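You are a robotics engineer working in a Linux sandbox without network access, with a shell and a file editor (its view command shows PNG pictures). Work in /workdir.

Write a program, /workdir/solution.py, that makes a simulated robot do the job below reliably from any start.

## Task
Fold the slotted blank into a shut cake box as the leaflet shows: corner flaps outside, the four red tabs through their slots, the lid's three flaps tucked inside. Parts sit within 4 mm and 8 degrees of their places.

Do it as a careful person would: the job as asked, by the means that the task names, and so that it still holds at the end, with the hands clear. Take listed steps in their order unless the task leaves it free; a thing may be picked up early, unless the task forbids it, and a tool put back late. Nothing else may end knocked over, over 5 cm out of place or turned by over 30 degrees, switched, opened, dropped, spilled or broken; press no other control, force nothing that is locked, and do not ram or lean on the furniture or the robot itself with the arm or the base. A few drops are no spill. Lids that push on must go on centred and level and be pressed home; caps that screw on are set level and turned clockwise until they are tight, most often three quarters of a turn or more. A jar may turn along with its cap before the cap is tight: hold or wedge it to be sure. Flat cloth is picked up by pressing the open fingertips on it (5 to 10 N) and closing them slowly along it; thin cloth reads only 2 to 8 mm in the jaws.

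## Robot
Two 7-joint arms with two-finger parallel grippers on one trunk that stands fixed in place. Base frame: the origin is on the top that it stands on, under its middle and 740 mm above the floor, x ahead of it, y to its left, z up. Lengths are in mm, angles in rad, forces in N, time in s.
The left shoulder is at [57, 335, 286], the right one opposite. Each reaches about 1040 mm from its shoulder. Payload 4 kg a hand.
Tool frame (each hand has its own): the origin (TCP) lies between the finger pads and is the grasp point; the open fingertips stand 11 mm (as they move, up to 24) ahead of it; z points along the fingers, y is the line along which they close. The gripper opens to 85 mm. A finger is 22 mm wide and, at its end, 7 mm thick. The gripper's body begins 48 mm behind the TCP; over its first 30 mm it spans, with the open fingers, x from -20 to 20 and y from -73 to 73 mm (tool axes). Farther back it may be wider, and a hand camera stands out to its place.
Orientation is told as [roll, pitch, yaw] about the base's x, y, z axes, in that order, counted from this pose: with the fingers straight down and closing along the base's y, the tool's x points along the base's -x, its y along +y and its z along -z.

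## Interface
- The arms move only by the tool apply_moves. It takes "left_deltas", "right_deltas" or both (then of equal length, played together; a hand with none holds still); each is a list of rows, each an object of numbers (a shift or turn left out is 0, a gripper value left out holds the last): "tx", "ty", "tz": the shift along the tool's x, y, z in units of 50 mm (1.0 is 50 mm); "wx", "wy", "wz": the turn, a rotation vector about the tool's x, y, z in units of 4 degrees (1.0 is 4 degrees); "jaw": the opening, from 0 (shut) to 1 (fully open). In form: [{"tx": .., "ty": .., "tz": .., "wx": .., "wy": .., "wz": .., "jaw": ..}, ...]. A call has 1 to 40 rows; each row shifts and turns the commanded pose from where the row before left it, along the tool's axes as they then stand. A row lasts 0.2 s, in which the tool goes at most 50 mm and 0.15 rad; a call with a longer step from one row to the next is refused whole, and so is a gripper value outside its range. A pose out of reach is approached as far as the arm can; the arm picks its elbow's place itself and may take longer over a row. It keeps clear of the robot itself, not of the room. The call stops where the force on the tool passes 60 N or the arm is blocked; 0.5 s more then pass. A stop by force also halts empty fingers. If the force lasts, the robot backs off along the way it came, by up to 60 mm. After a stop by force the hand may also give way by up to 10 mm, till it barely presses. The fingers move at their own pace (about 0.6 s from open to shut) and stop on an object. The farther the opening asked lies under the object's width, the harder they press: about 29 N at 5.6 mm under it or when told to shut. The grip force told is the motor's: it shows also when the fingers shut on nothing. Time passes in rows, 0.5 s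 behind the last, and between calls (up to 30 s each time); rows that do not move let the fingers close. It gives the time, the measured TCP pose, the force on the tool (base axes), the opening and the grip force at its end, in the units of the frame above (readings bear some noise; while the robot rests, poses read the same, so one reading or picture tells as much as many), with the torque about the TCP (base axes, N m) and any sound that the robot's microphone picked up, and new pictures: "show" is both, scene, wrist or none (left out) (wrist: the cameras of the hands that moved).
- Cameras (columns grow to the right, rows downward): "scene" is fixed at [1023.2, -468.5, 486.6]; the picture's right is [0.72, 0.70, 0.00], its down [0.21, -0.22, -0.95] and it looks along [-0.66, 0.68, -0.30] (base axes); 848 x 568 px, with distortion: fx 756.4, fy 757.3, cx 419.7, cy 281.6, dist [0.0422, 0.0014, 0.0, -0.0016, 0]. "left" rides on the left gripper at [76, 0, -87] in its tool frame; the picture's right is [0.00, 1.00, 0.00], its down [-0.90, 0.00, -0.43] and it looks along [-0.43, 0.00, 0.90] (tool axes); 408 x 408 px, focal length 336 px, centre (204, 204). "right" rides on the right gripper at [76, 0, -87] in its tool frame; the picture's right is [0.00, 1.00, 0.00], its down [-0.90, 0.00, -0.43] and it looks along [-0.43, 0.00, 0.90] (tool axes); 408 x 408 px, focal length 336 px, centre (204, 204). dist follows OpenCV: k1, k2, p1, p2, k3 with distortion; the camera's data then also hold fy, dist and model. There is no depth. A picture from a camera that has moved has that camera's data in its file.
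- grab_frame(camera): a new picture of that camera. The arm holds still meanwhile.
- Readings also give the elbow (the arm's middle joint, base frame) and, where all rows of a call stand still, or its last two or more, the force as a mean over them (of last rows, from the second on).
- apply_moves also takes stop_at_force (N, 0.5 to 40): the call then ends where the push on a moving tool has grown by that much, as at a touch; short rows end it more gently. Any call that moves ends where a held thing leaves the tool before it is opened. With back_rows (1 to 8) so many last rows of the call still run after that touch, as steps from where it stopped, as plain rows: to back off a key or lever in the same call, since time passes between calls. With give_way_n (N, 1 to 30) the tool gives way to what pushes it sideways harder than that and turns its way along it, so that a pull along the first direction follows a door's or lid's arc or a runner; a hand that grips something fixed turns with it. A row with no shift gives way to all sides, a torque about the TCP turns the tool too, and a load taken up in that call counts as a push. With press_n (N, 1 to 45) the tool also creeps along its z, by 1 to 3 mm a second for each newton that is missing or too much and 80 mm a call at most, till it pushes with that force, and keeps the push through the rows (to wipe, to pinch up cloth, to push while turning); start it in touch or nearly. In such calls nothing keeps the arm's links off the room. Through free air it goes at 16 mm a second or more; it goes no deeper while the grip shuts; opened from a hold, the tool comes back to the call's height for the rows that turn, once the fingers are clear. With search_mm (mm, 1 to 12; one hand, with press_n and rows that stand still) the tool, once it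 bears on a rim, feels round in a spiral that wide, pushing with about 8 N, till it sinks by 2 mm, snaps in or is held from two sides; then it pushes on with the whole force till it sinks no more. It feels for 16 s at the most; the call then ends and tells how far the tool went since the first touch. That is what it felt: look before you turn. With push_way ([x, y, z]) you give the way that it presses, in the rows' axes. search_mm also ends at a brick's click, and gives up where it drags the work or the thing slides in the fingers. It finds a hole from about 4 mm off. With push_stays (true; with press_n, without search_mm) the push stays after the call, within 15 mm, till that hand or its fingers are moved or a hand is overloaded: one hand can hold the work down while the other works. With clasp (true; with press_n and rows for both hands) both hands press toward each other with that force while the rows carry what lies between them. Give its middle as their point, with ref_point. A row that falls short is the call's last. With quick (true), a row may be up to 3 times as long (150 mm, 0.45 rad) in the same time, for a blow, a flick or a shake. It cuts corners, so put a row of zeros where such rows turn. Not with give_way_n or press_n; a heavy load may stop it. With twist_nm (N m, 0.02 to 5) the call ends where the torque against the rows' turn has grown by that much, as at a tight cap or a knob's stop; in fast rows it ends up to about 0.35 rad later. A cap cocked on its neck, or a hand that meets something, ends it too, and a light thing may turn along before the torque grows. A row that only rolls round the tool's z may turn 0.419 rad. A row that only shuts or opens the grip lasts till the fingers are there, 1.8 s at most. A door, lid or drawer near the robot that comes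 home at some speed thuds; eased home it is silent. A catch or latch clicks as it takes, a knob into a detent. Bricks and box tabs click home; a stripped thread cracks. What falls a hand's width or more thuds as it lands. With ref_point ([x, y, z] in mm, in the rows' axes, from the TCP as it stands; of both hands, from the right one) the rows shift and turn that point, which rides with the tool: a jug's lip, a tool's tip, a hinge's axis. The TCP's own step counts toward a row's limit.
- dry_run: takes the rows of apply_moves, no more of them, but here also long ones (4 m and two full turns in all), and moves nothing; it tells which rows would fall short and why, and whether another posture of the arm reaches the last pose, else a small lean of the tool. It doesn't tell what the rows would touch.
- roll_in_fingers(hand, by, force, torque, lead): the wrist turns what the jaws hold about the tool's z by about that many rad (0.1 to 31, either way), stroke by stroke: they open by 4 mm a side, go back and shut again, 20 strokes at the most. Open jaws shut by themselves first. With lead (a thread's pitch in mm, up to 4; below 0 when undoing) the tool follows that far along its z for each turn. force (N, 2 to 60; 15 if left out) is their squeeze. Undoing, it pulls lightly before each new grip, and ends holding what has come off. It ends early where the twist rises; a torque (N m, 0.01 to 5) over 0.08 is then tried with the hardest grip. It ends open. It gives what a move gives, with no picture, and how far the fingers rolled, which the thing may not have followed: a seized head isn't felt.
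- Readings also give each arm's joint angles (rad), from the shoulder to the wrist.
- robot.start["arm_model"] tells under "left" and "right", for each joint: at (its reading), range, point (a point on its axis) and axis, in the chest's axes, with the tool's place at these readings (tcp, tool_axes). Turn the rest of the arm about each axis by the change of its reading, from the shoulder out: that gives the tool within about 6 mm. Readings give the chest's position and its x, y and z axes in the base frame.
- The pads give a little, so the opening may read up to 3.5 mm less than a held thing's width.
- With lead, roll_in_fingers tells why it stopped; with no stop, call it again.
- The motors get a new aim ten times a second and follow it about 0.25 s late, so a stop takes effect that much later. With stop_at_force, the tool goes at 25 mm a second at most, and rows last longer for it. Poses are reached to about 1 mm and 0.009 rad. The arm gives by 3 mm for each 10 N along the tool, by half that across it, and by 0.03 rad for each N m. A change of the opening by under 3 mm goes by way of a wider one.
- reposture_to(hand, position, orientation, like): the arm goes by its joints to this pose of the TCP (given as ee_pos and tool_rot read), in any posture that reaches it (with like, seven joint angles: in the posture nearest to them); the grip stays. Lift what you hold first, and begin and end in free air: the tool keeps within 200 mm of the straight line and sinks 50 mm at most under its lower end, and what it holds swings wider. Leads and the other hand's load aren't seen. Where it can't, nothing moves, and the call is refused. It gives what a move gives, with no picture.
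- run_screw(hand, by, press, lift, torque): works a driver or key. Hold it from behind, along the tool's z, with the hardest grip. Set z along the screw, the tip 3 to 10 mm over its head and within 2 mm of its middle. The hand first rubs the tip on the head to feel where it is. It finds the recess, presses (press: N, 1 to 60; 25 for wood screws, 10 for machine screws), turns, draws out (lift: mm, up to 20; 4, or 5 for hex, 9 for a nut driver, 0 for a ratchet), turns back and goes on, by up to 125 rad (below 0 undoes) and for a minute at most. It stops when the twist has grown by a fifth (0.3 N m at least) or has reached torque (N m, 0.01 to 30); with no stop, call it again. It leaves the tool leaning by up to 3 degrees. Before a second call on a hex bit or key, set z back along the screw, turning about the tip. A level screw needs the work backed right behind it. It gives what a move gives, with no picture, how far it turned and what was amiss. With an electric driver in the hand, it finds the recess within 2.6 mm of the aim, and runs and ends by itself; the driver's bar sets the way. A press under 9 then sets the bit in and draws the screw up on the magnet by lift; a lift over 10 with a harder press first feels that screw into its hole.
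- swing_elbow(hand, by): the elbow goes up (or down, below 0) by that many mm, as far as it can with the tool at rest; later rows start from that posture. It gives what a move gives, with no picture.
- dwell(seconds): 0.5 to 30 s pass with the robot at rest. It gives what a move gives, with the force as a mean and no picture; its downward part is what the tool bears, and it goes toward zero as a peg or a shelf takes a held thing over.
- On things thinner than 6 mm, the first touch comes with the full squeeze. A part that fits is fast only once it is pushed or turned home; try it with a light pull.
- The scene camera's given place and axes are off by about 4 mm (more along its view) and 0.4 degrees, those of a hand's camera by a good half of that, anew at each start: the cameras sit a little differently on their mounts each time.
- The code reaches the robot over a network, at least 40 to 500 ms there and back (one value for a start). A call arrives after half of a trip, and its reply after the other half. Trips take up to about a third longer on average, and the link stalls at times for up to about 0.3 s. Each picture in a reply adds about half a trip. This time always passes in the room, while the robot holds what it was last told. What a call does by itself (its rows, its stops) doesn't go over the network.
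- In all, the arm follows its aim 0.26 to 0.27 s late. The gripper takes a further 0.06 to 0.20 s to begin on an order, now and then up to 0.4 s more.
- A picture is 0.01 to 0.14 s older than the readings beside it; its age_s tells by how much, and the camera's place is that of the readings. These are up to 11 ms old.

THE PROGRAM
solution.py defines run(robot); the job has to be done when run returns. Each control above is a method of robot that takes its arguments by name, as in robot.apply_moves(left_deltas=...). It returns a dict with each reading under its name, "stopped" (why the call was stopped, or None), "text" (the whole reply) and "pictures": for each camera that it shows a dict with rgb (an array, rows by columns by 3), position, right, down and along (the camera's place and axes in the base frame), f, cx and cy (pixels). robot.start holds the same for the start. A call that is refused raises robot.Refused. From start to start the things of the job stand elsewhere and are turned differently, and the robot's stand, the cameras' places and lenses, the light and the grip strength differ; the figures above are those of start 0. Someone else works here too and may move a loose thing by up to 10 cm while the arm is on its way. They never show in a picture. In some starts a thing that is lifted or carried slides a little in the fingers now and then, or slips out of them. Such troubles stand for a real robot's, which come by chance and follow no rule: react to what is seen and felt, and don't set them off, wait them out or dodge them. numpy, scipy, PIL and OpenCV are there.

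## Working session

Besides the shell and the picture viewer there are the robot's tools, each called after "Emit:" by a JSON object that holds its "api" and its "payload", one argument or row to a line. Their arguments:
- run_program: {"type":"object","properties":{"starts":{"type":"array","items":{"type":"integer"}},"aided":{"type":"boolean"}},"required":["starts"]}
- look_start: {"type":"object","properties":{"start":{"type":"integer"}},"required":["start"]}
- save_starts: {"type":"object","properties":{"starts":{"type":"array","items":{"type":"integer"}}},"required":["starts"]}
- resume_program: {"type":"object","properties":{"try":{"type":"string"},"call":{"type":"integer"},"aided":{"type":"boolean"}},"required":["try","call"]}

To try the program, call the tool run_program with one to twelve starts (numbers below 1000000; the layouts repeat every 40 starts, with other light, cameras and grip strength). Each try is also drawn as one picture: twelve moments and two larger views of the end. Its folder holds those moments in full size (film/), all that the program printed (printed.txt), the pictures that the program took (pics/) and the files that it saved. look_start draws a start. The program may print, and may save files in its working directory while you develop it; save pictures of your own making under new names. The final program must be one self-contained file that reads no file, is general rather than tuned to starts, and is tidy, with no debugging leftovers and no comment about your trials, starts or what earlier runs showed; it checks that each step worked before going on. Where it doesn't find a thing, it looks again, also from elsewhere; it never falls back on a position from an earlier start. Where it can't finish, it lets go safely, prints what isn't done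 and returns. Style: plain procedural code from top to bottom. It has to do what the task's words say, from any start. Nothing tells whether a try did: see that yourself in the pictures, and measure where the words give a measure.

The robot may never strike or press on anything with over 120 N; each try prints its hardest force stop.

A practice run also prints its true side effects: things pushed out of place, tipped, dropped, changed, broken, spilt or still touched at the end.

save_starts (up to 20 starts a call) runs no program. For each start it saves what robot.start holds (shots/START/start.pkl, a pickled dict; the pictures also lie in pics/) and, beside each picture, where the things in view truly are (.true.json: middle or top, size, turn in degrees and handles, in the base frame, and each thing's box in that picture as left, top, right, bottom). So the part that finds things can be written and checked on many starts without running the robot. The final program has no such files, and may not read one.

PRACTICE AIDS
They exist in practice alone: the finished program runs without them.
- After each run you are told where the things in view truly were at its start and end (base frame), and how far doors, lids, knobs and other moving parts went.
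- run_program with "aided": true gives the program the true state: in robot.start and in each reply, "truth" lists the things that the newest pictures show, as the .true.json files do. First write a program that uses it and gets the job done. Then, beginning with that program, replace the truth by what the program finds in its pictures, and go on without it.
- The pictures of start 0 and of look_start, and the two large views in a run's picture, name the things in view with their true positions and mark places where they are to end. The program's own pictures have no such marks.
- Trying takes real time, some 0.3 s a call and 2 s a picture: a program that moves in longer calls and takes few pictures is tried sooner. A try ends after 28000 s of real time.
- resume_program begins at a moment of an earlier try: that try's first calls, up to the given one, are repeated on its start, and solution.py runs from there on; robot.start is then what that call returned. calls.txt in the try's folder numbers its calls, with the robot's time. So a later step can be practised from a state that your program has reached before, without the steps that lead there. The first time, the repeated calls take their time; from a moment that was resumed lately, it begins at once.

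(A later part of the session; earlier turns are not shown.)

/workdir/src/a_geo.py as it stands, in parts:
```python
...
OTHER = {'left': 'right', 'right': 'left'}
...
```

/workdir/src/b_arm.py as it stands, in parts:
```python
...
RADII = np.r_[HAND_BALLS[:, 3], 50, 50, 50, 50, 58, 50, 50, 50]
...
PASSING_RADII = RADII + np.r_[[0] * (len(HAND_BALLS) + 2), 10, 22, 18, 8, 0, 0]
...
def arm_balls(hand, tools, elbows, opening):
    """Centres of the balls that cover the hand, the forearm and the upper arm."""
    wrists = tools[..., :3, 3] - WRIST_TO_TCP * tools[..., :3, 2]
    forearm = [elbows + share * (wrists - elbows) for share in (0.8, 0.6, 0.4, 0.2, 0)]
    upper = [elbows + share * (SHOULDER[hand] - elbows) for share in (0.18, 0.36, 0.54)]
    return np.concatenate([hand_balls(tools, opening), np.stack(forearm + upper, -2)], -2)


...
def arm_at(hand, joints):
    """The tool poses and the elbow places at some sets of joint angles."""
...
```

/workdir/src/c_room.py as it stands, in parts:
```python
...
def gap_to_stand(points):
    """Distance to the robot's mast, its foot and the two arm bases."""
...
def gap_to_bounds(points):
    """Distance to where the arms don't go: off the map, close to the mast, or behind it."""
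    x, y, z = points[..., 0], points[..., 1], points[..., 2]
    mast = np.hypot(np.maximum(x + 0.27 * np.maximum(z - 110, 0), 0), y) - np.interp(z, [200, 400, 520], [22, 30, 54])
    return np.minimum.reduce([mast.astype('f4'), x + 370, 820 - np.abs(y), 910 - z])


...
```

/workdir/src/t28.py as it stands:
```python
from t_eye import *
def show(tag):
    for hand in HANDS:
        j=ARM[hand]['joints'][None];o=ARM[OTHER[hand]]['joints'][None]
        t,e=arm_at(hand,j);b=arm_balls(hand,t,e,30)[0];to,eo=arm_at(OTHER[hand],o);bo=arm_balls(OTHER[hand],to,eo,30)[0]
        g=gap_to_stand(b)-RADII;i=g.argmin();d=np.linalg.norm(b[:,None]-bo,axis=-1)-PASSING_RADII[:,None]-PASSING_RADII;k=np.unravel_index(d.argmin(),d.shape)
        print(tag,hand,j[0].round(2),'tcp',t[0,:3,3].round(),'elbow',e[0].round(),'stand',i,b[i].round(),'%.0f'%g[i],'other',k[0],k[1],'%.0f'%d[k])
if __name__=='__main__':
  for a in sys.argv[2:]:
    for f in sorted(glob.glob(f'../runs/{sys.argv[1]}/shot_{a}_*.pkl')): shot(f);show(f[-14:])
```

Emit:
{"api": "run_program", "payload": {
  "starts": [83,54,49,55,44,57],
  "aided": true
}}

```text
start 83: the program ran to its end; ended at 2110 s after 647 calls; force stops 0; side effects: none; picture: runs/046_start83/film.png
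truly, at the start (base frame, mm): sturdy cake box middle [231.0, -322.0, 1.0], turned -139.0 degrees; green staff t-shirt middle [328.0, 176.0, 44.0], its own corners (two of the hem, then the upper outer ends) [[268.0, 104.0, 4.0], [322.0, 197.0, 2.0], [363.0, 28.0, 12.0], [237.0, 170.0, 1.0]], the middle of its top edge [429.0, 232.0, 5.0], 12% lying open; sturdy cake box tuck flap middle [401.0, -515.0, 4.0], turned to 16.0 degrees (shut 90.0, open 0.0); sturdy cake box right dust flap middle [290.0, -521.0, 6.0], turned to 14.0 degrees (shut 90.0, open 0.0); sturdy cake box lid middle [355.0, -463.0, 1.0], turned to -0.0 degrees (shut 90.0, open 0.0); sturdy cake box left dust flap middle [421.0, -406.0, 6.0], turned to 14.0 degrees (shut 90.0, open 0.0); sturdy cake box back right corner flap middle [229.0, -448.0, 3.0], turned to 10.0 degrees (shut 90.0, open 0.0); sturdy cake box back wall middle [293.0, -393.0, 1.0], turned to -0.0 degrees (shut 90.0, open 0.0); sturdy cake box back left corner flap middle [356.0, -336.0, 3.0], turned to 10.0 degrees (shut 90.0, open 0.0); sturdy cake box back left tab middle [363.0, -313.0, 8.0], turned to 16.0 degrees (shut 84.0, open 0.0); sturdy cake box right wall middle [154.0, -390.0, 9.0], turned to 14.0 degrees (shut 90.0, open 0.0); cake box leaflet middle [501.0, -217.0, 133.0], turned -54.0 degrees
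truly, at the end (base frame, mm): sturdy cake box middle [185.0, -197.0, 1.0], turned 162.0 degrees; green staff t-shirt middle [328.0, 176.0, 44.0], its own corners (two of the hem, then the upper outer ends) [[268.0, 104.0, 4.0], [322.0, 197.0, 2.0], [363.0, 28.0, 12.0], [237.0, 170.0, 1.0]], the middle of its top edge [429.0, 232.0, 5.0], 12% lying open; sturdy cake box left dust flap middle [246.0, -217.0, 47.0], turned to 95.3 degrees (shut 90.0, open 0.0); cake box leaflet middle [501.0, -217.0, 133.0], turned -54.0 degrees; sturdy cake box lid middle [185.0, -197.0, 67.0], turned to 89.8 degrees (shut 90.0, open 0.0); sturdy cake box left wall middle [250.0, -218.0, 35.0], turned to 90.1 degrees (shut 90.0, open 0.0); sturdy cake box back left corner flap middle [238.0, -263.0, 33.0], turned to 88.6 degrees (shut 90.0, open 0.0); sturdy cake box front left corner flap middle [267.0, -174.0, 33.0], turned to 87.9 degrees (shut 90.0, open 0.0); sturdy cake box tuck flap middle [203.0, -140.0, 57.0], turned to 89.2 degrees (shut 90.0, open 0.0); sturdy cake box back wall middle [166.0, -255.0, 34.0], turned to 90.5 degrees (shut 90.0, open 0.0); sturdy cake box front wall middle [203.0, -139.0, 34.0], turned to 89.5 degrees (shut 90.0, open 0.0); sturdy cake box right wall middle [119.0, -176.0, 35.0], turned to 90.2 degrees (shut 90.0, open 0.0); sturdy cake box back right corner flap middle [103.0, -220.0, 33.0], turned to 88.9 degrees (shut 90.0, open 0.0); sturdy cake box front right corner flap middle [131.0, -130.0, 33.0], turned to 87.5 degrees (shut 90.0, open 0.0)
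truly, parts that move: sturdy cake box tuck flap turns from 90 (shut) to 0 (open) degrees: 16 at the start, 16 to 156.6 on the way, 89.2 at the end; sturdy cake box right dust flap turns from 90 (shut) to 0 (open) degrees: 14 at the start, 14 to 163.3 on the way, 95.6 at the end; sturdy cake box lid turns from 90 (shut) to 0 (open) degrees: -0 at the start, -0.3 to 89.8 on the way, 89.8 at the end; sturdy cake box left dust flap turns from 90 (shut) to 0 (open) degrees: 14 at the start, 14 to 163 on the way, 95.3 at the end; sturdy cake box back right corner flap turns from 90 (shut) to 0 (open) degrees: 10 at the start, 6.2 to 92.4 on the way, 88.9 at the end; sturdy cake box back wall turns from 90 (shut) to 0 (open) degrees: -0 at the start, -0.2 to 90.6 on the way, 90.5 at the end; sturdy cake box back left corner flap turns from 90 (shut) to 0 (open) degrees: 10 at the start, 3.7 to 93.5 on the way, 88.6 at the end; sturdy cake box back left tab turns from 84 (shut) to 0 (open) degrees: 16 at the start, 16 to 172 on the way, 89 at the end
Snag: the right hand was stopped: out of reach
Snag: the left hand was stopped: out of reach
The box is folded and shut.
647 2110 end t0 fw90 bw90 l86 tf83 lw89 ldf95 flcf90 flt86 blcf90 blt85 rw94 rdf96 frcf90 frt76 brcf90 brt80

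start 54: the program ran to its end; ended at 2948 s after 939 calls; force stops 0; side effects: none; picture: runs/046_start54/film.png
truly, at the start (base frame, mm): sturdy cake box middle [53.0, 130.0, 1.0], turned 175.0 degrees; sturdy cake box back left tab middle [151.0, 40.0, 8.0], turned to 16.0 degrees (shut 84.0, open 0.0); sturdy cake box left wall middle [155.0, 121.0, 9.0], turned to 14.0 degrees (shut 90.0, open 0.0); sturdy cake box back left corner flap middle [129.0, 29.0, 3.0], turned to 10.0 degrees (shut 90.0, open 0.0); sturdy cake box left dust flap middle [122.0, -65.0, 6.0], turned to 14.0 degrees (shut 90.0, open 0.0); sturdy cake box front left tab middle [165.0, 198.0, 12.0], turned to 16.0 degrees (shut 84.0, open 0.0); sturdy cake box front left corner flap middle [146.0, 214.0, 10.0], turned to 10.0 degrees (shut 90.0, open 0.0); sturdy cake box back wall middle [44.0, 36.0, 1.0], turned to -0.0 degrees (shut 90.0, open 0.0); sturdy cake box lid middle [35.0, -57.0, 1.0], turned to -0.0 degrees (shut 90.0, open 0.0)
truly, at the end (base frame, mm): sturdy cake box middle [114.0, 107.0, 1.0], turned -27.0 degrees; sturdy cake box back right corner flap middle [198.0, 116.0, 33.0], turned to 89.3 degrees (shut 90.0, open 0.0); sturdy cake box back wall middle [141.0, 161.0, 34.0], turned to 90.5 degrees (shut 90.0, open 0.0); sturdy cake box right dust flap middle [172.0, 78.0, 46.0], turned to 94.2 degrees (shut 90.0, open 0.0); sturdy cake box lid middle [114.0, 107.0, 67.0], turned to 89.9 degrees (shut 90.0, open 0.0); sturdy cake box back right tab middle [186.0, 104.0, 20.0], turned to 86.3 degrees (shut 84.0, open 0.0); sturdy cake box right wall middle [175.0, 76.0, 35.0], turned to 90.0 degrees (shut 90.0, open 0.0); sturdy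 cake box back left corner flap middle [72.0, 181.0, 33.0], turned to 89.0 degrees (shut 90.0, open 0.0); sturdy cake box front right corner flap middle [156.0, 33.0, 33.0], turned to 88.1 degrees (shut 90.0, open 0.0); sturdy cake box tuck flap middle [87.0, 54.0, 57.0], turned to 89.4 degrees (shut 90.0, open 0.0); sturdy cake box left wall middle [52.0, 138.0, 35.0], turned to 90.0 degrees (shut 90.0, open 0.0); sturdy cake box front wall middle [86.0, 52.0, 34.0], turned to 89.7 degrees (shut 90.0, open 0.0)
truly, parts that move: sturdy cake box back left tab turns from 84 (shut) to 0 (open) degrees: 16 at the start, 16 to 168 on the way, 86.5 at the end; sturdy cake box left wall turns from 90 (shut) to 0 (open) degrees: 14 at the start, 14 to 164.6 on the way, 90 at the end; sturdy cake box back left corner flap turns from 90 (shut) to 0 (open) degrees: 10 at the start, 5.3 to 90.8 on the way, 89 at the end; sturdy cake box left dust flap turns from 90 (shut) to 0 (open) degrees: 14 at the start, 13.9 to 161.3 on the way, 94.6 at the end; sturdy cake box front left tab turns from 84 (shut) to 0 (open) degrees: 16 at the start, 16 to 172 on the way, 89.6 at the end; sturdy cake box front left corner flap turns from 90 (shut) to 0 (open) degrees: 10 at the start, 0.8 to 90.8 on the way, 88.7 at the end; sturdy cake box back wall turns from 90 (shut) to 0 (open) degrees: -0 at the start, -0.6 to 90.6 on the way, 90.5 at the end; sturdy cake box lid turns from 90 (shut) to 0 (open) degrees: -0 at the start, -0.3 to 89.9 on the way, 89.9 at the end
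Snag: no clear way for the right arm
Snag: the left hand was stopped: out of reach
Snag: no clear way for the right arm
Snag: the left hand was stopped: out of reach
Snag: the blank is not where it was
Snag: the blank is not where it was
The box is folded and shut.
939 2947 end t0 fw90 bw90 l88 tf90 lw90 ldf94 flcf90 flt85 blcf90 blt87 rw90 rdf94 frcf90 frt84 brcf90 brt86

start 49: the program ran to its end; ended at 1390 s after 426 calls; force stops 0; side effects: none; picture: runs/046_start49/film.png
truly, at the start (base frame, mm): sturdy cake box middle [184.0, -228.0, 1.0], turned 172.0 degrees; green staff t-shirt middle [328.0, 247.0, 44.0], its own corners (two of the hem, then the upper outer ends) [[268.0, 175.0, 4.0], [322.0, 268.0, 2.0], [363.0, 99.0, 12.0], [237.0, 240.0, 1.0]], the middle of its top edge [429.0, 302.0, 5.0], 12% lying open; sturdy cake box left dust flap middle [242.0, -427.0, 6.0], turned to 14.0 degrees (shut 90.0, open 0.0); sturdy cake box back left tab middle [277.0, -323.0, 8.0], turned to 16.0 degrees (shut 84.0, open 0.0); sturdy cake box back left corner flap middle [254.0, -332.0, 3.0], turned to 10.0 degrees (shut 90.0, open 0.0); sturdy cake box tuck flap middle [146.0, -483.0, 4.0], turned to 16.0 degrees (shut 90.0, open 0.0); sturdy cake box lid middle [156.0, -414.0, 1.0], turned to -0.0 degrees (shut 90.0, open 0.0); sturdy cake box back wall middle [170.0, -321.0, 1.0], turned to -0.0 degrees (shut 90.0, open 0.0); sturdy cake box left wall middle [285.0, -243.0, 9.0], turned to 14.0 degrees (shut 90.0, open 0.0); sturdy cake box right dust flap middle [71.0, -401.0, 6.0], turned to 14.0 degrees (shut 90.0, open 0.0); sturdy cake box back right corner flap middle [87.0, -308.0, 3.0], turned to 10.0 degrees (shut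 90.0, open 0.0); sturdy cake box front left tab middle [300.0, -166.0, 12.0], turned to 16.0 degrees (shut 84.0, open 0.0); sturdy cake box front left corner flap middle [281.0, -149.0, 10.0], turned to 10.0 degrees (shut 90.0, open 0.0); cake box leaflet middle [549.0, -169.0, 133.0], turned -37.0 degrees; sturdy cake box right wall middle [83.0, -213.0, 9.0], turned to 14.0 degrees (shut 90.0, open 0.0)
truly, at the end (base frame, mm): sturdy cake box middle [243.0, -334.0, 1.0], turned 156.0 degrees; sturdy cake box tuck flap middle [268.0, -280.0, 55.0], turned to 90.2 degrees (shut 90.0, open 0.0); sturdy cake box lid middle [243.0, -335.0, 67.0], turned to 90.6 degrees (shut 90.0, open 0.0); green staff t-shirt middle [328.0, 247.0, 44.0], its own corners (two of the hem, then the upper outer ends) [[268.0, 175.0, 4.0], [322.0, 268.0, 2.0], [363.0, 99.0, 12.0], [237.0, 240.0, 1.0]], the middle of its top edge [429.0, 302.0, 5.0], 12% lying open; sturdy cake box front wall middle [268.0, -279.0, 34.0], turned to 89.8 degrees (shut 90.0, open 0.0); sturdy cake box front left corner flap middle [328.0, -321.0, 33.0], turned to 88.4 degrees (shut 90.0, open 0.0); sturdy cake box left dust flap middle [302.0, -361.0, 46.0], turned to 93.9 degrees (shut 90.0, open 0.0); sturdy cake box left wall middle [306.0, -363.0, 35.0], turned to 90.0 degrees (shut 90.0, open 0.0); sturdy cake box right dust flap middle [184.0, -308.0, 46.0], turned to 95.5 degrees (shut 90.0, open 0.0); sturdy cake box front right corner flap middle [198.0, -262.0, 33.0], turned to 88.8 degrees (shut 90.0, open 0.0); sturdy cake box right wall middle [181.0, -306.0, 35.0], turned to 90.8 degrees (shut 90.0, open 0.0); sturdy cake box back left corner flap middle [289.0, -406.0, 33.0], turned to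 89.2 degrees (shut 90.0, open 0.0); sturdy cake box front right tab middle [196.0, -279.0, 20.0], turned to 88.9 degrees (shut 84.0, open 0.0); sturdy cake box back left tab middle [291.0, -389.0, 20.0], turned to 87.7 degrees (shut 84.0, open 0.0); sturdy cake box back wall middle [218.0, -390.0, 34.0], turned to 90.5 degrees (shut 90.0, open 0.0); cake box leaflet middle [549.0, -169.0, 133.0], turned -37.0 degrees
truly, parts that move: sturdy cake box left dust flap turns from 90 (shut) to 0 (open) degrees: 14 at the start, 14 to 160.7 on the way, 93.9 at the end; sturdy cake box back left tab turns from 84 (shut) to 0 (open) degrees: 16 at the start, 16 to 172 on the way, 87.7 at the end; sturdy cake box back left corner flap turns from 90 (shut) to 0 (open) degrees: 10 at the start, 4.8 to 93.3 on the way, 89.2 at the end; sturdy cake box tuck flap turns from 90 (shut) to 0 (open) degrees: 16 at the start, 16 to 161.1 on the way, 90.2 at the end; sturdy cake box lid turns from 90 (shut) to 0 (open) degrees: -0 at the start, -0.3 to 90.6 on the way, 90.6 at the end; sturdy cake box back wall turns from 90 (shut) to 0 (open) degrees: -0 at the start, -0.1 to 90.5 on the way, 90.5 at the end; sturdy cake box left wall turns from 90 (shut) to 0 (open) degrees: 14 at the start, 14 to 165.5 on the way, 90 at the end; sturdy cake box right dust flap turns from 90 (shut) to 0 (open) degrees: 14 at the start, 14 to 163.1 on the way, 95.5 at the end
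The box is folded and shut.
426 1390 end t0 fw90 bw90 l89 tf88 lw88 ldf93 flcf90 flt89 blcf90 blt85 rw89 rdf96 frcf90 frt84 brcf90 brt81

start 55: the program ran to its end; ended at 1468 s after 423 calls; force stops 0; side effects: none; picture: runs/046_start55/film.png
truly, at the start (base frame, mm): sturdy cake box middle [94.0, 179.0, 1.0], turned 60.0 degrees; sturdy cake box front wall middle [175.0, 132.0, 8.0], turned to 12.0 degrees (shut 90.0, open 0.0); sturdy cake box front right corner flap middle [216.0, 206.0, 10.0], turned to 10.0 degrees (shut 90.0, open 0.0); sturdy cake box front left corner flap middle [131.0, 59.0, 10.0], turned to 10.0 degrees (shut 90.0, open 0.0); sturdy cake box front right tab middle [215.0, 231.0, 12.0], turned to 16.0 degrees (shut 84.0, open 0.0); sturdy cake box front left tab middle [109.0, 48.0, 12.0], turned to 16.0 degrees (shut 84.0, open 0.0); sturdy cake box right wall middle [146.0, 267.0, 9.0], turned to 14.0 degrees (shut 90.0, open 0.0); sturdy cake box left wall middle [43.0, 91.0, 9.0], turned to 14.0 degrees (shut 90.0, open 0.0)
truly, at the end (base frame, mm): sturdy cake box back right corner flap middle [218.0, 115.0, 33.0], turned to 89.4 degrees (shut 90.0, open 0.0); sturdy cake box back wall middle [163.0, 163.0, 34.0], turned to 90.5 degrees (shut 90.0, open 0.0); sturdy cake box lid middle [133.0, 110.0, 67.0], turned to 90.2 degrees (shut 90.0, open 0.0); sturdy cake box right dust flap middle [189.0, 78.0, 46.0], turned to 95.1 degrees (shut 90.0, open 0.0); sturdy cake box right wall middle [193.0, 76.0, 35.0], turned to 90.3 degrees (shut 90.0, open 0.0); sturdy cake box front right corner flap middle [171.0, 33.0, 33.0], turned to 88.4 degrees (shut 90.0, open 0.0); sturdy cake box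 left wall middle [73.0, 145.0, 35.0], turned to 89.7 degrees (shut 90.0, open 0.0); sturdy cake box tuck flap middle [103.0, 58.0, 56.0], turned to 86.6 degrees (shut 90.0, open 0.0); sturdy cake box front wall middle [102.0, 56.0, 34.0], turned to 88.4 degrees (shut 90.0, open 0.0)
truly, parts that move: sturdy cake box front wall turns from 90 (shut) to 0 (open) degrees: 12 at the start, 7.2 to 90.5 on the way, 88.4 at the end; sturdy cake box front right corner flap turns from 90 (shut) to 0 (open) degrees: 10 at the start, -1 to 90.8 on the way, 88.4 at the end; sturdy cake box front left corner flap turns from 90 (shut) to 0 (open) degrees: 10 at the start, -1 to 90.4 on the way, 88.6 at the end; sturdy cake box front right tab turns from 84 (shut) to 0 (open) degrees: 16 at the start, 16 to 172 on the way, 89.7 at the end; sturdy cake box front left tab turns from 84 (shut) to 0 (open) degrees: 16 at the start, 16 to 172 on the way, 90.2 at the end; sturdy cake box right wall turns from 90 (shut) to 0 (open) degrees: 14 at the start, 13.7 to 162.8 on the way, 90.3 at the end; sturdy cake box left wall turns from 90 (shut) to 0 (open) degrees: 14 at the start, 13.8 to 164.7 on the way, 89.7 at the end; sturdy cake box back right corner flap turns from 90 (shut) to 0 (open) degrees: 10 at the start, 6.8 to 96.6 on the way, 89.4 at the end
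The box is folded and shut.
423 1468 end t0 fw90 bw90 l89 tf87 lw90 ldf95 flcf90 flt83 blcf90 blt85 rw89 rdf96 frcf90 frt87 brcf90 brt87

start 44: the program ran to its end; ended at 1399 s after 424 calls; force stops 0; side effects: none; picture: runs/046_start44/film.png
truly, at the start (base frame, mm): sturdy cake box middle [318.0, -418.0, 1.0], turned 62.0 degrees; sturdy cake box front left corner flap middle [360.0, -536.0, 10.0], turned to 10.0 degrees (shut 90.0, open 0.0); sturdy cake box front left tab middle [338.0, -548.0, 12.0], turned to 16.0 degrees (shut 84.0, open 0.0); sturdy cake box front wall middle [400.0, -461.0, 8.0], turned to 12.0 degrees (shut 90.0, open 0.0); green staff t-shirt middle [434.0, 141.0, 44.0], its own corners (two of the hem, then the upper outer ends) [[374.0, 69.0, 4.0], [428.0, 162.0, 2.0], [469.0, -7.0, 12.0], [343.0, 134.0, 1.0]], the middle of its top edge [535.0, 196.0, 5.0], 12% lying open; sturdy cake box left wall middle [270.0, -508.0, 9.0], turned to 14.0 degrees (shut 90.0, open 0.0); sturdy cake box front right corner flap middle [439.0, -386.0, 10.0], turned to 10.0 degrees (shut 90.0, open 0.0); sturdy cake box back left tab middle [197.0, -473.0, 8.0], turned to 16.0 degrees (shut 84.0, open 0.0); sturdy cake box right wall middle [366.0, -327.0, 9.0], turned to 14.0 degrees (shut 90.0, open 0.0); sturdy cake box back left corner flap middle [196.0, -449.0, 3.0], turned to 10.0 degrees (shut 90.0, open 0.0); sturdy cake box back wall middle [235.0, -373.0, 1.0], turned to -0.0 degrees (shut 90.0, open 0.0); sturdy cake box back right tab middle [297.0, -287.0, 8.0], turned to 16.0 degrees (shut 84.0, open 0.0); sturdy cake box back right corner flap middle [275.0, -299.0, 3.0], turned to 10.0 degrees (shut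 90.0, open 0.0); sturdy cake box left dust flap middle [111.0, -406.0, 6.0], turned to 14.0 degrees (shut 90.0, open 0.0)
truly, at the end (base frame, mm): sturdy cake box lid middle [310.0, -310.0, 66.0], turned to 91.1 degrees (shut 90.0, open 0.0); sturdy cake box tuck flap middle [297.0, -252.0, 55.0], turned to 89.0 degrees (shut 90.0, open 0.0); sturdy cake box front wall middle [297.0, -250.0, 34.0], turned to 89.8 degrees (shut 90.0, open 0.0); sturdy cake box front left corner flap middle [370.0, -249.0, 33.0], turned to 88.4 degrees (shut 90.0, open 0.0); sturdy cake box left wall middle [378.0, -295.0, 35.0], turned to 90.1 degrees (shut 90.0, open 0.0); sturdy cake box front right corner flap middle [231.0, -279.0, 33.0], turned to 88.8 degrees (shut 90.0, open 0.0); sturdy cake box right wall middle [243.0, -324.0, 35.0], turned to 90.1 degrees (shut 90.0, open 0.0); sturdy cake box back wall middle [323.0, -369.0, 34.0], turned to 90.5 degrees (shut 90.0, open 0.0); green staff t-shirt middle [434.0, 141.0, 44.0], its own corners (two of the hem, then the upper outer ends) [[374.0, 69.0, 4.0], [428.0, 162.0, 2.0], [469.0, -7.0, 12.0], [343.0, 134.0, 1.0]], the middle of its top edge [535.0, 196.0, 5.0], 12% lying open; cake box leaflet middle [639.0, -227.0, 133.0], turned -39.0 degrees
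truly, parts that move: sturdy cake box front left corner flap turns from 90 (shut) to 0 (open) degrees: 10 at the start, -0.8 to 90.8 on the way, 88.4 at the end; sturdy cake box front left tab turns from 84 (shut) to 0 (open) degrees: 16 at the start, 16 to 172 on the way, 90.2 at the end; sturdy cake box front wall turns from 90 (shut) to 0 (open) degrees: 12 at the start, 5.9 to 90.5 on the way, 89.8 at the end; sturdy cake box left wall turns from 90 (shut) to 0 (open) degrees: 14 at the start, 14 to 165.3 on the way, 90.1 at the end; sturdy cake box front right corner flap turns from 90 (shut) to 0 (open) degrees: 10 at the start, -0.7 to 90.8 on the way, 88.8 at the end; sturdy cake box back left tab turns from 84 (shut) to 0 (open) degrees: 16 at the start, 16 to 171.3 on the way, 88.4 at the end; sturdy cake box right wall turns from 90 (shut) to 0 (open) degrees: 14 at the start, 14 to 162.4 on the way, 90.1 at the end; sturdy cake box back left corner flap turns from 90 (shut) to 0 (open) degrees: 10 at the start, 7.5 to 95.3 on the way, 89.1 at the end
The box is folded and shut.
424 1399 end t0 fw90 bw90 l88 tf88 lw88 ldf92 flcf90 flt86 blcf90 blt87 rw90 rdf92 frcf90 frt86 brcf90 brt81

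start 57: the program ran to its end; ended at 1460 s after 422 calls; force stops 0; side effects: none; picture: runs/046_start57/film.png
truly, at the start (base frame, mm): sturdy cake box middle [211.0, 84.0, 1.0], turned 121.0 degrees; sturdy cake box front left tab middle [333.0, 35.0, 12.0], turned to 16.0 degrees (shut 84.0, open 0.0); sturdy cake box front left corner flap middle [334.0, 60.0, 10.0], turned to 10.0 degrees (shut 90.0, open 0.0); cake box leaflet middle [477.0, -160.0, 133.0], turned -86.0 degrees; sturdy cake box left wall middle [264.0, -3.0, 9.0], turned to 14.0 degrees (shut 90.0, open 0.0); sturdy cake box front wall middle [291.0, 133.0, 8.0], turned to 12.0 degrees (shut 90.0, open 0.0); sturdy cake box back left tab middle [197.0, -48.0, 8.0], turned to 16.0 degrees (shut 84.0, open 0.0); sturdy cake box back left corner flap middle [175.0, -37.0, 3.0], turned to 10.0 degrees (shut 90.0, open 0.0); sturdy cake box front right corner flap middle [245.0, 205.0, 10.0], turned to 10.0 degrees (shut 90.0, open 0.0); sturdy cake box front right tab middle [223.0, 215.0, 12.0], turned to 16.0 degrees (shut 84.0, open 0.0); sturdy cake box back wall middle [130.0, 35.0, 1.0], turned to -0.0 degrees (shut 90.0, open 0.0); sturdy cake box right wall middle [158.0, 172.0, 9.0], turned to 14.0 degrees (shut 90.0, open 0.0); green staff t-shirt middle [607.0, 243.0, 44.0], its own corners (two of the hem, then the upper outer ends) [[513.0, 234.0, 4.0], [617.0, 261.0, 2.0], [526.0, 114.0, 12.0], [538.0, 302.0, 1.0]], the middle of its top edge [717.0, 210.0, 5.0], 12% lying open; sturdy cake box left dust flap middle [95.0, -88.0, 6.0], turned to 14.0 degrees (shut 90.0, open 0.0); sturdy cake box back right corner flap middle [87.0, 108.0, 3.0], turned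 to 10.0 degrees (shut 90.0, open 0.0); sturdy cake box back right tab middle [87.0, 133.0, 8.0], turned to 16.0 degrees (shut 84.0, open 0.0)
truly, at the end (base frame, mm): cake box leaflet middle [477.0, -160.0, 133.0], turned -86.0 degrees; sturdy cake box back wall middle [196.0, 149.0, 34.0], turned to 90.5 degrees (shut 90.0, open 0.0); sturdy cake box back right corner flap middle [253.0, 104.0, 33.0], turned to 88.9 degrees (shut 90.0, open 0.0); sturdy cake box lid middle [169.0, 95.0, 68.0], turned to 89.7 degrees (shut 90.0, open 0.0); sturdy cake box right dust flap middle [227.0, 65.0, 47.0], turned to 93.8 degrees (shut 90.0, open 0.0); sturdy cake box right wall middle [230.0, 63.0, 35.0], turned to 90.2 degrees (shut 90.0, open 0.0); sturdy cake box back left corner flap middle [127.0, 169.0, 33.0], turned to 89.0 degrees (shut 90.0, open 0.0); sturdy cake box left wall middle [108.0, 126.0, 35.0], turned to 91.0 degrees (shut 90.0, open 0.0); sturdy cake box tuck flap middle [141.0, 42.0, 57.0], turned to 89.9 degrees (shut 90.0, open 0.0); sturdy cake box front right corner flap middle [211.0, 20.0, 33.0], turned to 87.9 degrees (shut 90.0, open 0.0); green staff t-shirt middle [607.0, 243.0, 44.0], its own corners (two of the hem, then the upper outer ends) [[513.0, 234.0, 4.0], [617.0, 261.0, 2.0], [526.0, 114.0, 12.0], [538.0, 302.0, 1.0]], the middle of its top edge [717.0, 210.0, 5.0], 12% lying open; sturdy cake box front wall middle [141.0, 41.0, 34.0], turned to 89.8 degrees (shut 90.0, open 0.0); sturdy cake box front left corner flap middle [84.0, 86.0, 33.0], turned to 88.5 degrees (shut 90.0, open 0.0)
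truly, parts that move: sturdy cake box front left tab turns from 84 (shut) to 0 (open) degrees: 16 at the start, 16 to 172 on the way, 90.5 at the end; sturdy cake box front left corner flap turns from 90 (shut) to 0 (open) degrees: 10 at the start, -0.9 to 91.1 on the way, 88.5 at the end; sturdy cake box left wall turns from 90 (shut) to 0 (open) degrees: 14 at the start, 14 to 165.2 on the way, 91 at the end; sturdy cake box front wall turns from 90 (shut) to 0 (open) degrees: 12 at the start, 7.1 to 90.5 on the way, 89.8 at the end; sturdy cake box back left tab turns from 84 (shut) to 0 (open) degrees: 16 at the start, 16 to 172 on the way, 88.3 at the end; sturdy cake box back left corner flap turns from 90 (shut) to 0 (open) degrees: 10 at the start, 4.7 to 94.6 on the way, 89 at the end; sturdy cake box front right corner flap turns from 90 (shut) to 0 (open) degrees: 10 at the start, -1.1 to 90.8 on the way, 87.9 at the end; sturdy cake box front right tab turns from 84 (shut) to 0 (open) degrees: 16 at the start, 16 to 172 on the way, 89.5 at the end
403 1400 Error line 2026, in advance
    return relocate(robot, coming_stages(jobs), shunned)
  File "solution.py", line 1978, in relocate
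    for hand, way, track in plan_carry(BOX['shape'], BOX['place'], stages, shunned):
                            ~~~~~~~~~~^^^^^^^^^^^^^^^^^^^^^^^^^^^^^^^^^^^^^^^^^^^^^
  File "solution.py", line 1179, in plan_carry
    rooms[(slice(None), *chunk)] = np.hstack([way_rooms(hand, ways, on_table(places[chunk]))[0] for hand in HANDS]).T
                                              ~~~~~~~~~^^^^^^^^^^^^^^^^^^^^^^^^^^^^^^^^^^^^^
  File "solution.py", line 998, in way_rooms
    tools = grounds[:, None, None] @ np.array([way['keys'] for way in ways])
            ~~~~~~~~~~~~~~~~~~~~~~~^~~~~~~~~~~~~~~~~~~~~~~~~~~~~~~~~~~~~~~~~
ValueError: matmul: Input operand 1 has a mismatch in its core dimension 0, with gufunc signature (n?,k),(k,m?)->(n?,m?) (size 0 is different from 4)

Snag: matmul: Input operand 1 has a mismatch in its core dimension 0, with gufunc signature (n?,k),(k,m?)->(n?,m?) (size 0 is different from 4)
The box is folded and shut.
422 1460 end t0 fw90 bw90 l90 tf89 lw91 ldf98 flcf90 flt77 blcf90 blt85 rw90 rdf94 frcf90 frt74 brcf90 brt83
```

```bash
cd /workdir/src; ./sm 046; ./lg 046_start57 385 422; grep -h "TROUBLE\|REFUSED" ../runs/046_start{83,54}/log.txt | cut -c1-170
```

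```text
## 046_start44 W44:lw93 W68:rw91 t86:brt89 t102:flt91 t124:frt91 t149:blt89 o170:brcf49 > o199:blcf49 F218:flcf*91 > F250:frcf*91 B274:blcf*91 > B314:brcf*91 D335:rdf95 D356:tf89 D377:ldf94 S397:(890 L406:l91 {'look_closer': 2} real 1445
    fw90 bw90 l91 tf89 lw90 ldf94 flcf88 flt90 blcf89 blt88 rw90 rdf95 frcf89 frt91 brcf90 brt88
## 046_start49 W47:lw93 > W75:rw92 t94:frt89 t111:blt88 t129:brt87 > t160:flt89 o175:blcf48 o198:brcf48 F222:flcf*91 > F253:frcf*91 B273:blcf*91 > > B321:brcf*91 D340:rdf96 D357:ldf94 D374:tf90 > S401:(890 L410:l91 {'look_closer': 2, 'resync': 19} real 1497
    fw90 bw90 l91 tf90 lw90 ldf94 flcf88 flt89 blcf89 blt88 rw91 rdf96 frcf89 frt89 brcf90 brt87
## 046_start54 ~ ~ W54:lw93 > > W94:rw92 t112:flt90 t154:brt87 > > t192:frt91 t249:blt87 o265:blcf46 > o300:brcf49 > > F340:frcf*91 > F372:flcf*91 B393:blcf*88 B419:brcf*90 > > D493:rdf !511[no clear way for the right arm] !512[the left hand was stopped: out of reach]14 > D528:tf88 > D560:rdf !592[no clear way for the right arm] !593[the left hand was stopped: out of reach]14 > D609:rdf95 > > D651:ldf !681[the blank is not where it was]14 D686:ldf !695[the blank is not where it was]14 > P711:frcf91 > P743:flcf90 > B791:blcf*91 P807:brcf90 > D859:ldf95 > > S916:(890 L924:l90 {'scan': 2, 'MISFIT': 4, 'REFUSED': 10, 'look_closer': 3, 'resync': 32} real 3045
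    fw90 bw90 l90 tf89 lw90 ldf95 flcf89 flt90 blcf89 blt86 rw90 rdf94 frcf88 frt90 brcf89 brt86
## 046_start55 ~ W50:rw92 W68:lw92 t85:blt89 t101:brt87 > t125:flt91 t145:frt90 > o170:blcf49 o190:brcf50 > F216:frcf*91 > F245:flcf*90 B264:blcf*90 > B300:brcf*91 D320:rdf96 D336:tf87 > > D371:ldf95 > S398:(890 L407:l90 {'MISFIT': 1, 'look_closer': 1, 'resync': 7} real 1549
    fw88 bw90 l90 tf87 lw90 ldf95 flcf89 flt90 blcf89 blt85 rw90 rdf95 frcf88 frt90 brcf89 brt87
## 046_start57 W42:lw93 W60:rw92 t80:blt89 t96:brt90 t112:frt90 > t138:flt91 o155:brcf48 o172:blcf49 F189:frcf*91 F209:flcf*91 > B237:blcf*91 B266:brcf*91 D284:ldf95 D303:tf81 D322:tf88 > D347:rdf94 S365:(090 L374:l49 L389:l52 !403[matmul: Input operand 1 has a mismatch in its core dimension] 403 1400 Error line 2026, in advance ValueError: matmul: Input operand 1 has a mismatch in its core dimension 0, with L404:l90 {'scan': 2, 'resync': 3} real 1582
    fw90 bw90 l90 tf90 lw91 ldf99 flcf88 flt90 blcf89 blt88 rw90 rdf94 frcf88 frt90 brcf89 brt89
## 046_start83 ~ W56:lw93 > > W98:rw92 t122:frt90 > t174:blt90 > > t218:brt89 t241:flt90 o260:brcf47 > o293:blcf48 F321:frcf*91 > > F366:flcf*91 > > B414:blcf*91 > > B468:brcf*91 D488:ldf96 D513:tf !524[the right hand was stopped: out of reach] !526[the left hand was stopped: out of reach]16 > D543:tf89 > D572:rdf96 > > S608:(890 > L629:l90 {'MISFIT': 1, 'look_closer': 1, 'resync': 11} real 2288
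    fw90 bw90 l90 tf89 lw90 ldf95 flcf88 flt90 blcf89 blt89 rw90 rdf96 frcf88 frt90 brcf89 brt88
385 1334 scan left lid 90 -> 48 gain 13086 of 26409
389 1350 TRUE [165. 91. -29. -0.] fw90 bw90 l49 tf78 lw92 ldf98 flcf89 flt90 blcf89 blt88 rw90 rdf94 frcf88 frt90 brcf89 brt89
389 1350 lid_job lid left 1.40
393 1367 way right 38 20 0 1 F [ 1. -2. 11.]
396 1377 way left 0 35 16 1 F [-1. 6. 8.]
399 1384 scan left lid 90 -> 51 gain 14606 of 30074
403 1400 TRUE [169. 93. -28. -0.] fw90 bw89 l52 tf88 lw92 ldf99 flcf89 flt90 blcf89 blt88 rw90 rdf94 frcf88 frt90 brcf89 brt89
403 1400 TROUBLE matmul: Input operand 1 has a mismatch in its core dimension 0, with gufunc signature (n?,k),(k,m?)->(n?,m?) (size 0 is different fro
403 1400 Error line 2026, in advance
404 1400 TRUE [169. 93. -28. -0.] fw90 bw89 l52 tf88 lw92 ldf99 flcf89 flt90 blcf89 blt88 rw90 rdf94 frcf88 frt90 brcf89 brt89
404 1400 lid_job lid left 1.74
412 1425 way right 38 20 0 1 F [ 1. -1. 12.]
415 1436 way left 0 25 16 1 F [1. 2. 3.]
422 1460 TRUE [169. 95. -27. -0.] fw90 bw90 l90 tf90 lw91 ldf99 flcf88 flt90 blcf89 blt88 rw90 rdf94 frcf88 frt90 brcf89 brt89
422 1460 end t0 fw90 bw90 l90 tf89 lw91 ldf98 flcf90 flt77 blcf90 blt85 rw90 rdf94 frcf90 frt74 brcf90 brt83
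524 1706 TROUBLE the right hand was stopped: out of reach
526 1711 TROUBLE the left hand was stopped: out of reach
503 1643 REFUSED right [ 2.51 -0.4  -0.22  1.87  0.24  1.18  2.45] [ 2.65  0.47 -0.    1.98  0.28  0.89  2.27] [ 1.59  0.65 -0.02  1.52 -0.32  1.1   2.09]
509 1652 REFUSED right [ 2.58  0.29 -0.15  1.96  0.3   0.94  2.28] [ 2.65  0.47 -0.    1.98  0.28  0.89  2.27] [ 1.59  0.65 -0.02  1.52 -0.32  1.1   2.09]
510 1652 REFUSED right [ 2.58  0.29 -0.15  1.96  0.3   0.94  2.28] [ 2.65  0.36 -0.08  1.97  0.29  0.92  2.27] [ 1.59  0.65 -0.02  1.52 -0.32  1.1   2.09]
511 1652 REFUSED right [ 2.58  0.29 -0.15  1.96  0.3   0.94  2.28] [ 2.65  0.36 -0.08  1.97  0.29  0.92  2.27] [ 1.59  0.65 -0.02  1.52 -0.32  1.1   2.09]
511 1652 TROUBLE no clear way for the right arm
512 1657 TROUBLE the left hand was stopped: out of reach
588 1894 REFUSED right [ 2.56  0.26 -0.09  1.95  0.15  0.95  2.09] [ 2.65  0.46 -0.    1.99  0.28  0.89  2.27] [ 1.59  0.65 -0.01  1.52 -0.32  1.1   2.09]
590 1896 REFUSED right [ 2.6   0.29 -0.13  1.96  0.22  0.94  2.13] [ 2.69  0.36 -0.03  1.97  0.24  0.91  2.22] [ 1.59  0.65 -0.01  1.52 -0.32  1.1   2.09]
591 1896 REFUSED right [ 2.6   0.29 -0.13  1.96  0.22  0.94  2.13] [ 2.66  0.36 -0.06  1.97  0.25  0.91  2.2 ] [ 1.59  0.65 -0.01  1.52 -0.32  1.1   2.09]
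592 1896 REFUSED right [ 2.6   0.29 -0.13  1.96  0.22  0.94  2.13] [ 2.66  0.36 -0.07  1.97  0.25  0.91  2.2 ] [ 1.59  0.65 -0.01  1.52 -0.32  1.1   2.09]
592 1896 TROUBLE no clear way for the right arm
593 1900 TROUBLE the left hand was stopped: out of reach
681 2178 TROUBLE the blank is not where it was
695 2223 TROUBLE the blank is not where it was
761 2433 REFUSED right [ 2.44 -0.35 -0.15  2.   -0.13  0.92 -2.58] [ 2.05 -0.95 -0.24  1.87 -0.42  0.56 -2.57] [ 1.29  0.64 -0.06  1.57 -0.35  0.89 -0.01]
865 2707 REFUSED right [ 0.18  0.23  0.    1.64 -0.07  1.68 -0.05] [ 0.9  -0.83  0.26  1.88 -0.95  1.38 -0.41] [ 1.66  0.46 -0.04  1.89  0.07  0.48 -0.12]
```

```bash
cd /workdir/src; cat > t27.py <<'E'
from t_eye import *
import re
def show(hand,j,other):
    j=np.array([j],float);o=np.array([other],float)
    t,e=arm_at(hand,j);b=arm_balls(hand,t,e,30)[0];to,eo=arm_at(OTHER[hand],o);bo=arm_balls(OTHER[hand],to,eo,30)[0]
    g=np.minimum(gap_to_stand(b),gap_to_bounds(b))-RADII;i=g.argmin();d=np.linalg.norm(b[:,None]-bo,axis=-1)-PASSING_RADII[:,None]-PASSING_RADII;k=np.unravel_index(d.argmin(),d.shape)
    print('  ',hand,'tcp',t[0,:3,3].round(),'z',t[0,:3,2].round(1),'elbow',e[0].round(),'stand',i,b[i].round(),'%.0f'%g[i],'other',k[0],k[1],'%.0f'%d[k],b[k[0]].round(),bo[k[1]].round())
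if __name__=='__main__':
  for d in sys.argv[1:]:
    last=None
    for l in open(f'../runs/{d}/log.txt'):
        if 'REFUSED' in l:
            a,b,o=[np.array(x.split(),float) for x in re.findall(r'\[(.*?)\]',l)];h=l.split()[3]
            if last is not None and np.abs(b-last).max()<.15: continue
            last=b;print(l.split()[0]);show(h,a,o);show(h,b,o)
E
python t27.py 046_start54; awk '$1>=676 && $1<=700' ../runs/046_start54/log.txt | grep -v STATE | cut -c1-170;  awk '$1>=513 && $1<=530' ../runs/046_start83/log.txt | grep -v STATE | cut -c1-170; python t28.py 046_start83 '52[0-4]'; cat t15.py
```

```text
503
   right tcp [-186. -157.  443.] z [-0.3  0.5 -0.8] elbow [ 192. -427.  673.] stand 25 [ 121. -375.  464.] 79 other 7 17 101 [-131. -165.  493.] [  43. -184.  439.]
   right tcp [-206. -112.  121.] z [ 0.3  0.1 -1. ] elbow [-108. -240.  661.] stand 17 [-284. -145.  414.] 30 other 25 17 16 [ -17. -289.  458.] [  43. -184.  439.]
761
   right tcp [-245. -183.  395.] z [-0.5  0.2 -0.8] elbow [ 170. -423.  681.] stand 25 [ 111. -373.  468.] 83 other 25 17 121 [ 111. -373.  468.] [ 180. -159.  432.]
   right tcp [-192. -247.  736.] z [-0.8  0.7  0.1] elbow [ 218. -634.  530.] stand 25 [ 133. -470.  398.] 47 other 25 13 172 [ 133. -470.  398.] [ 148. -234.  318.]
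865
   right tcp [ 325. -260.  319.] z [-0.4 -0.  -0.9] elbow [ 154. -313.  695.] stand 25 [ 103. -322.  474.] 89 other 25 14 143 [ 103. -322.  474.] [  30. -169.  333.]
   right tcp [  19. -122.  641.] z [-0.2  0.9 -0.2] elbow [-133. -573.  570.] stand 25 [ -29. -442.  416.] 33 other 0 19 94 [  20. -114.  623.] [ 24.  11. 530.]
681 2178     see aim right MISFIT 55/128 clash 0.11 shift [0. 0. 0.] err [-0.2  3.3  0.2] lw13 blcf39 rw6
681 2178 TROUBLE the blank is not where it was
686 2195     see take_stock scene ok 0/0 clash 0.00 shift [0. 0. 0.] err [-3.8 -0.8 -0.9] lw13 blcf39 rw6
686 2195  TRUE [  87. -254.  415.   90.] fw90 bw90 l-0 tf88 lw90 ldf14 flcf89 flt90 blcf51 blt87 rw90 rdf95 frcf87 frt91 brcf88 brt87
686 2195 lid_flap_job left dust flap right 1.30
688 2203     see aim left ok 274/283 clash 0.00 shift [3.5 1.4 1. ] err [-0.4  0.7  0.1] lw13 blcf40 rw8
691 2210   way left front wall [ 35.  88. 123.] [-0.3  0.  -1. ] F [ 4.  1. 15.]
695 2223     see aim right MISFIT 61/116 clash 0.11 shift [0. 0. 0.] err [-0.2  1.6  0.2] lw13 blcf40 rw8
695 2223 TROUBLE the blank is not where it was
697 2231       route right 5 4
513 1674     see take_stock scene ok 412/506 clash 0.01 shift [-0.4  0.2  0.1] err [-0.2  1.2  0.3] tf7 blt-10
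513 1674  TRUE [  64. -298. -320.   91.] fw90 bw90 l0 tf16 lw90 ldf96 flcf89 flt90 blcf90 blt89 rw90 rdf14 frcf89 frt90 brcf90 brt88
513 1674 lid_flap_job tuck flap right 0.99
516 1683     see aim left ok 305/311 clash 0.00 shift [ 0.2 -0.7 -0.2] err [-0.2  0.5  0. ] tf6 blt-10
518 1687   way left front wall [ 35.  88. 123.] [-0.3  0.  -1. ] F [-0.  0. 13.]
519 1693       leg right off 0.50 [-0.5   0.3   0.21  0.02 -0.49  0.38  0.47] None
523 1703     see aim right ok 76/90 clash 0.00 shift [-0.5  0.6 -0.1] err [-1.   1.3 -0.1] tf5 blt-10
524 1706 TROUBLE the right hand was stopped: out of reach
526 1711 TROUBLE the left hand was stopped: out of reach
528 1717       leg left off 0.10 [-0.   -0.03  0.1  -0.02 -0.03  0.02  0.1 ] None
_523_right.pkl left [-1.26 -0.68 -2.39  1.66 -0.91  1.02  1.69] tcp [  62. -205.  154.] elbow [-20.  77. 612.] stand 10 [  28. -233.  272.] 11 other 14 25 89
_523_right.pkl right [ 2.52  0.35 -0.05  2.2   0.43  0.72  2.49] tcp [-144. -100.  122.] elbow [ -59. -246.  680.] stand 5 [-129.  -87.  159.] 32 other 25 14 89
from t_eye import *
d=sys.argv[1];ims=[]
for c in sys.argv[2:]:
    for f in sorted(glob.glob(f'../runs/{d}/shot_{int(c):03d}_*.pkl')):
        s=shot(f);im=s['picture']['rgb'][...,::-1];im=cv2.resize(im,(int(im.shape[1]*408/im.shape[0]),408));im=im.copy();cv2.putText(im,f.split('shot_')[1][:-4],(4,20),0,.6,(0,255,255),2);ims.append(im)
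cv2.imwrite('../work/v.png',np.hstack(ims))
```

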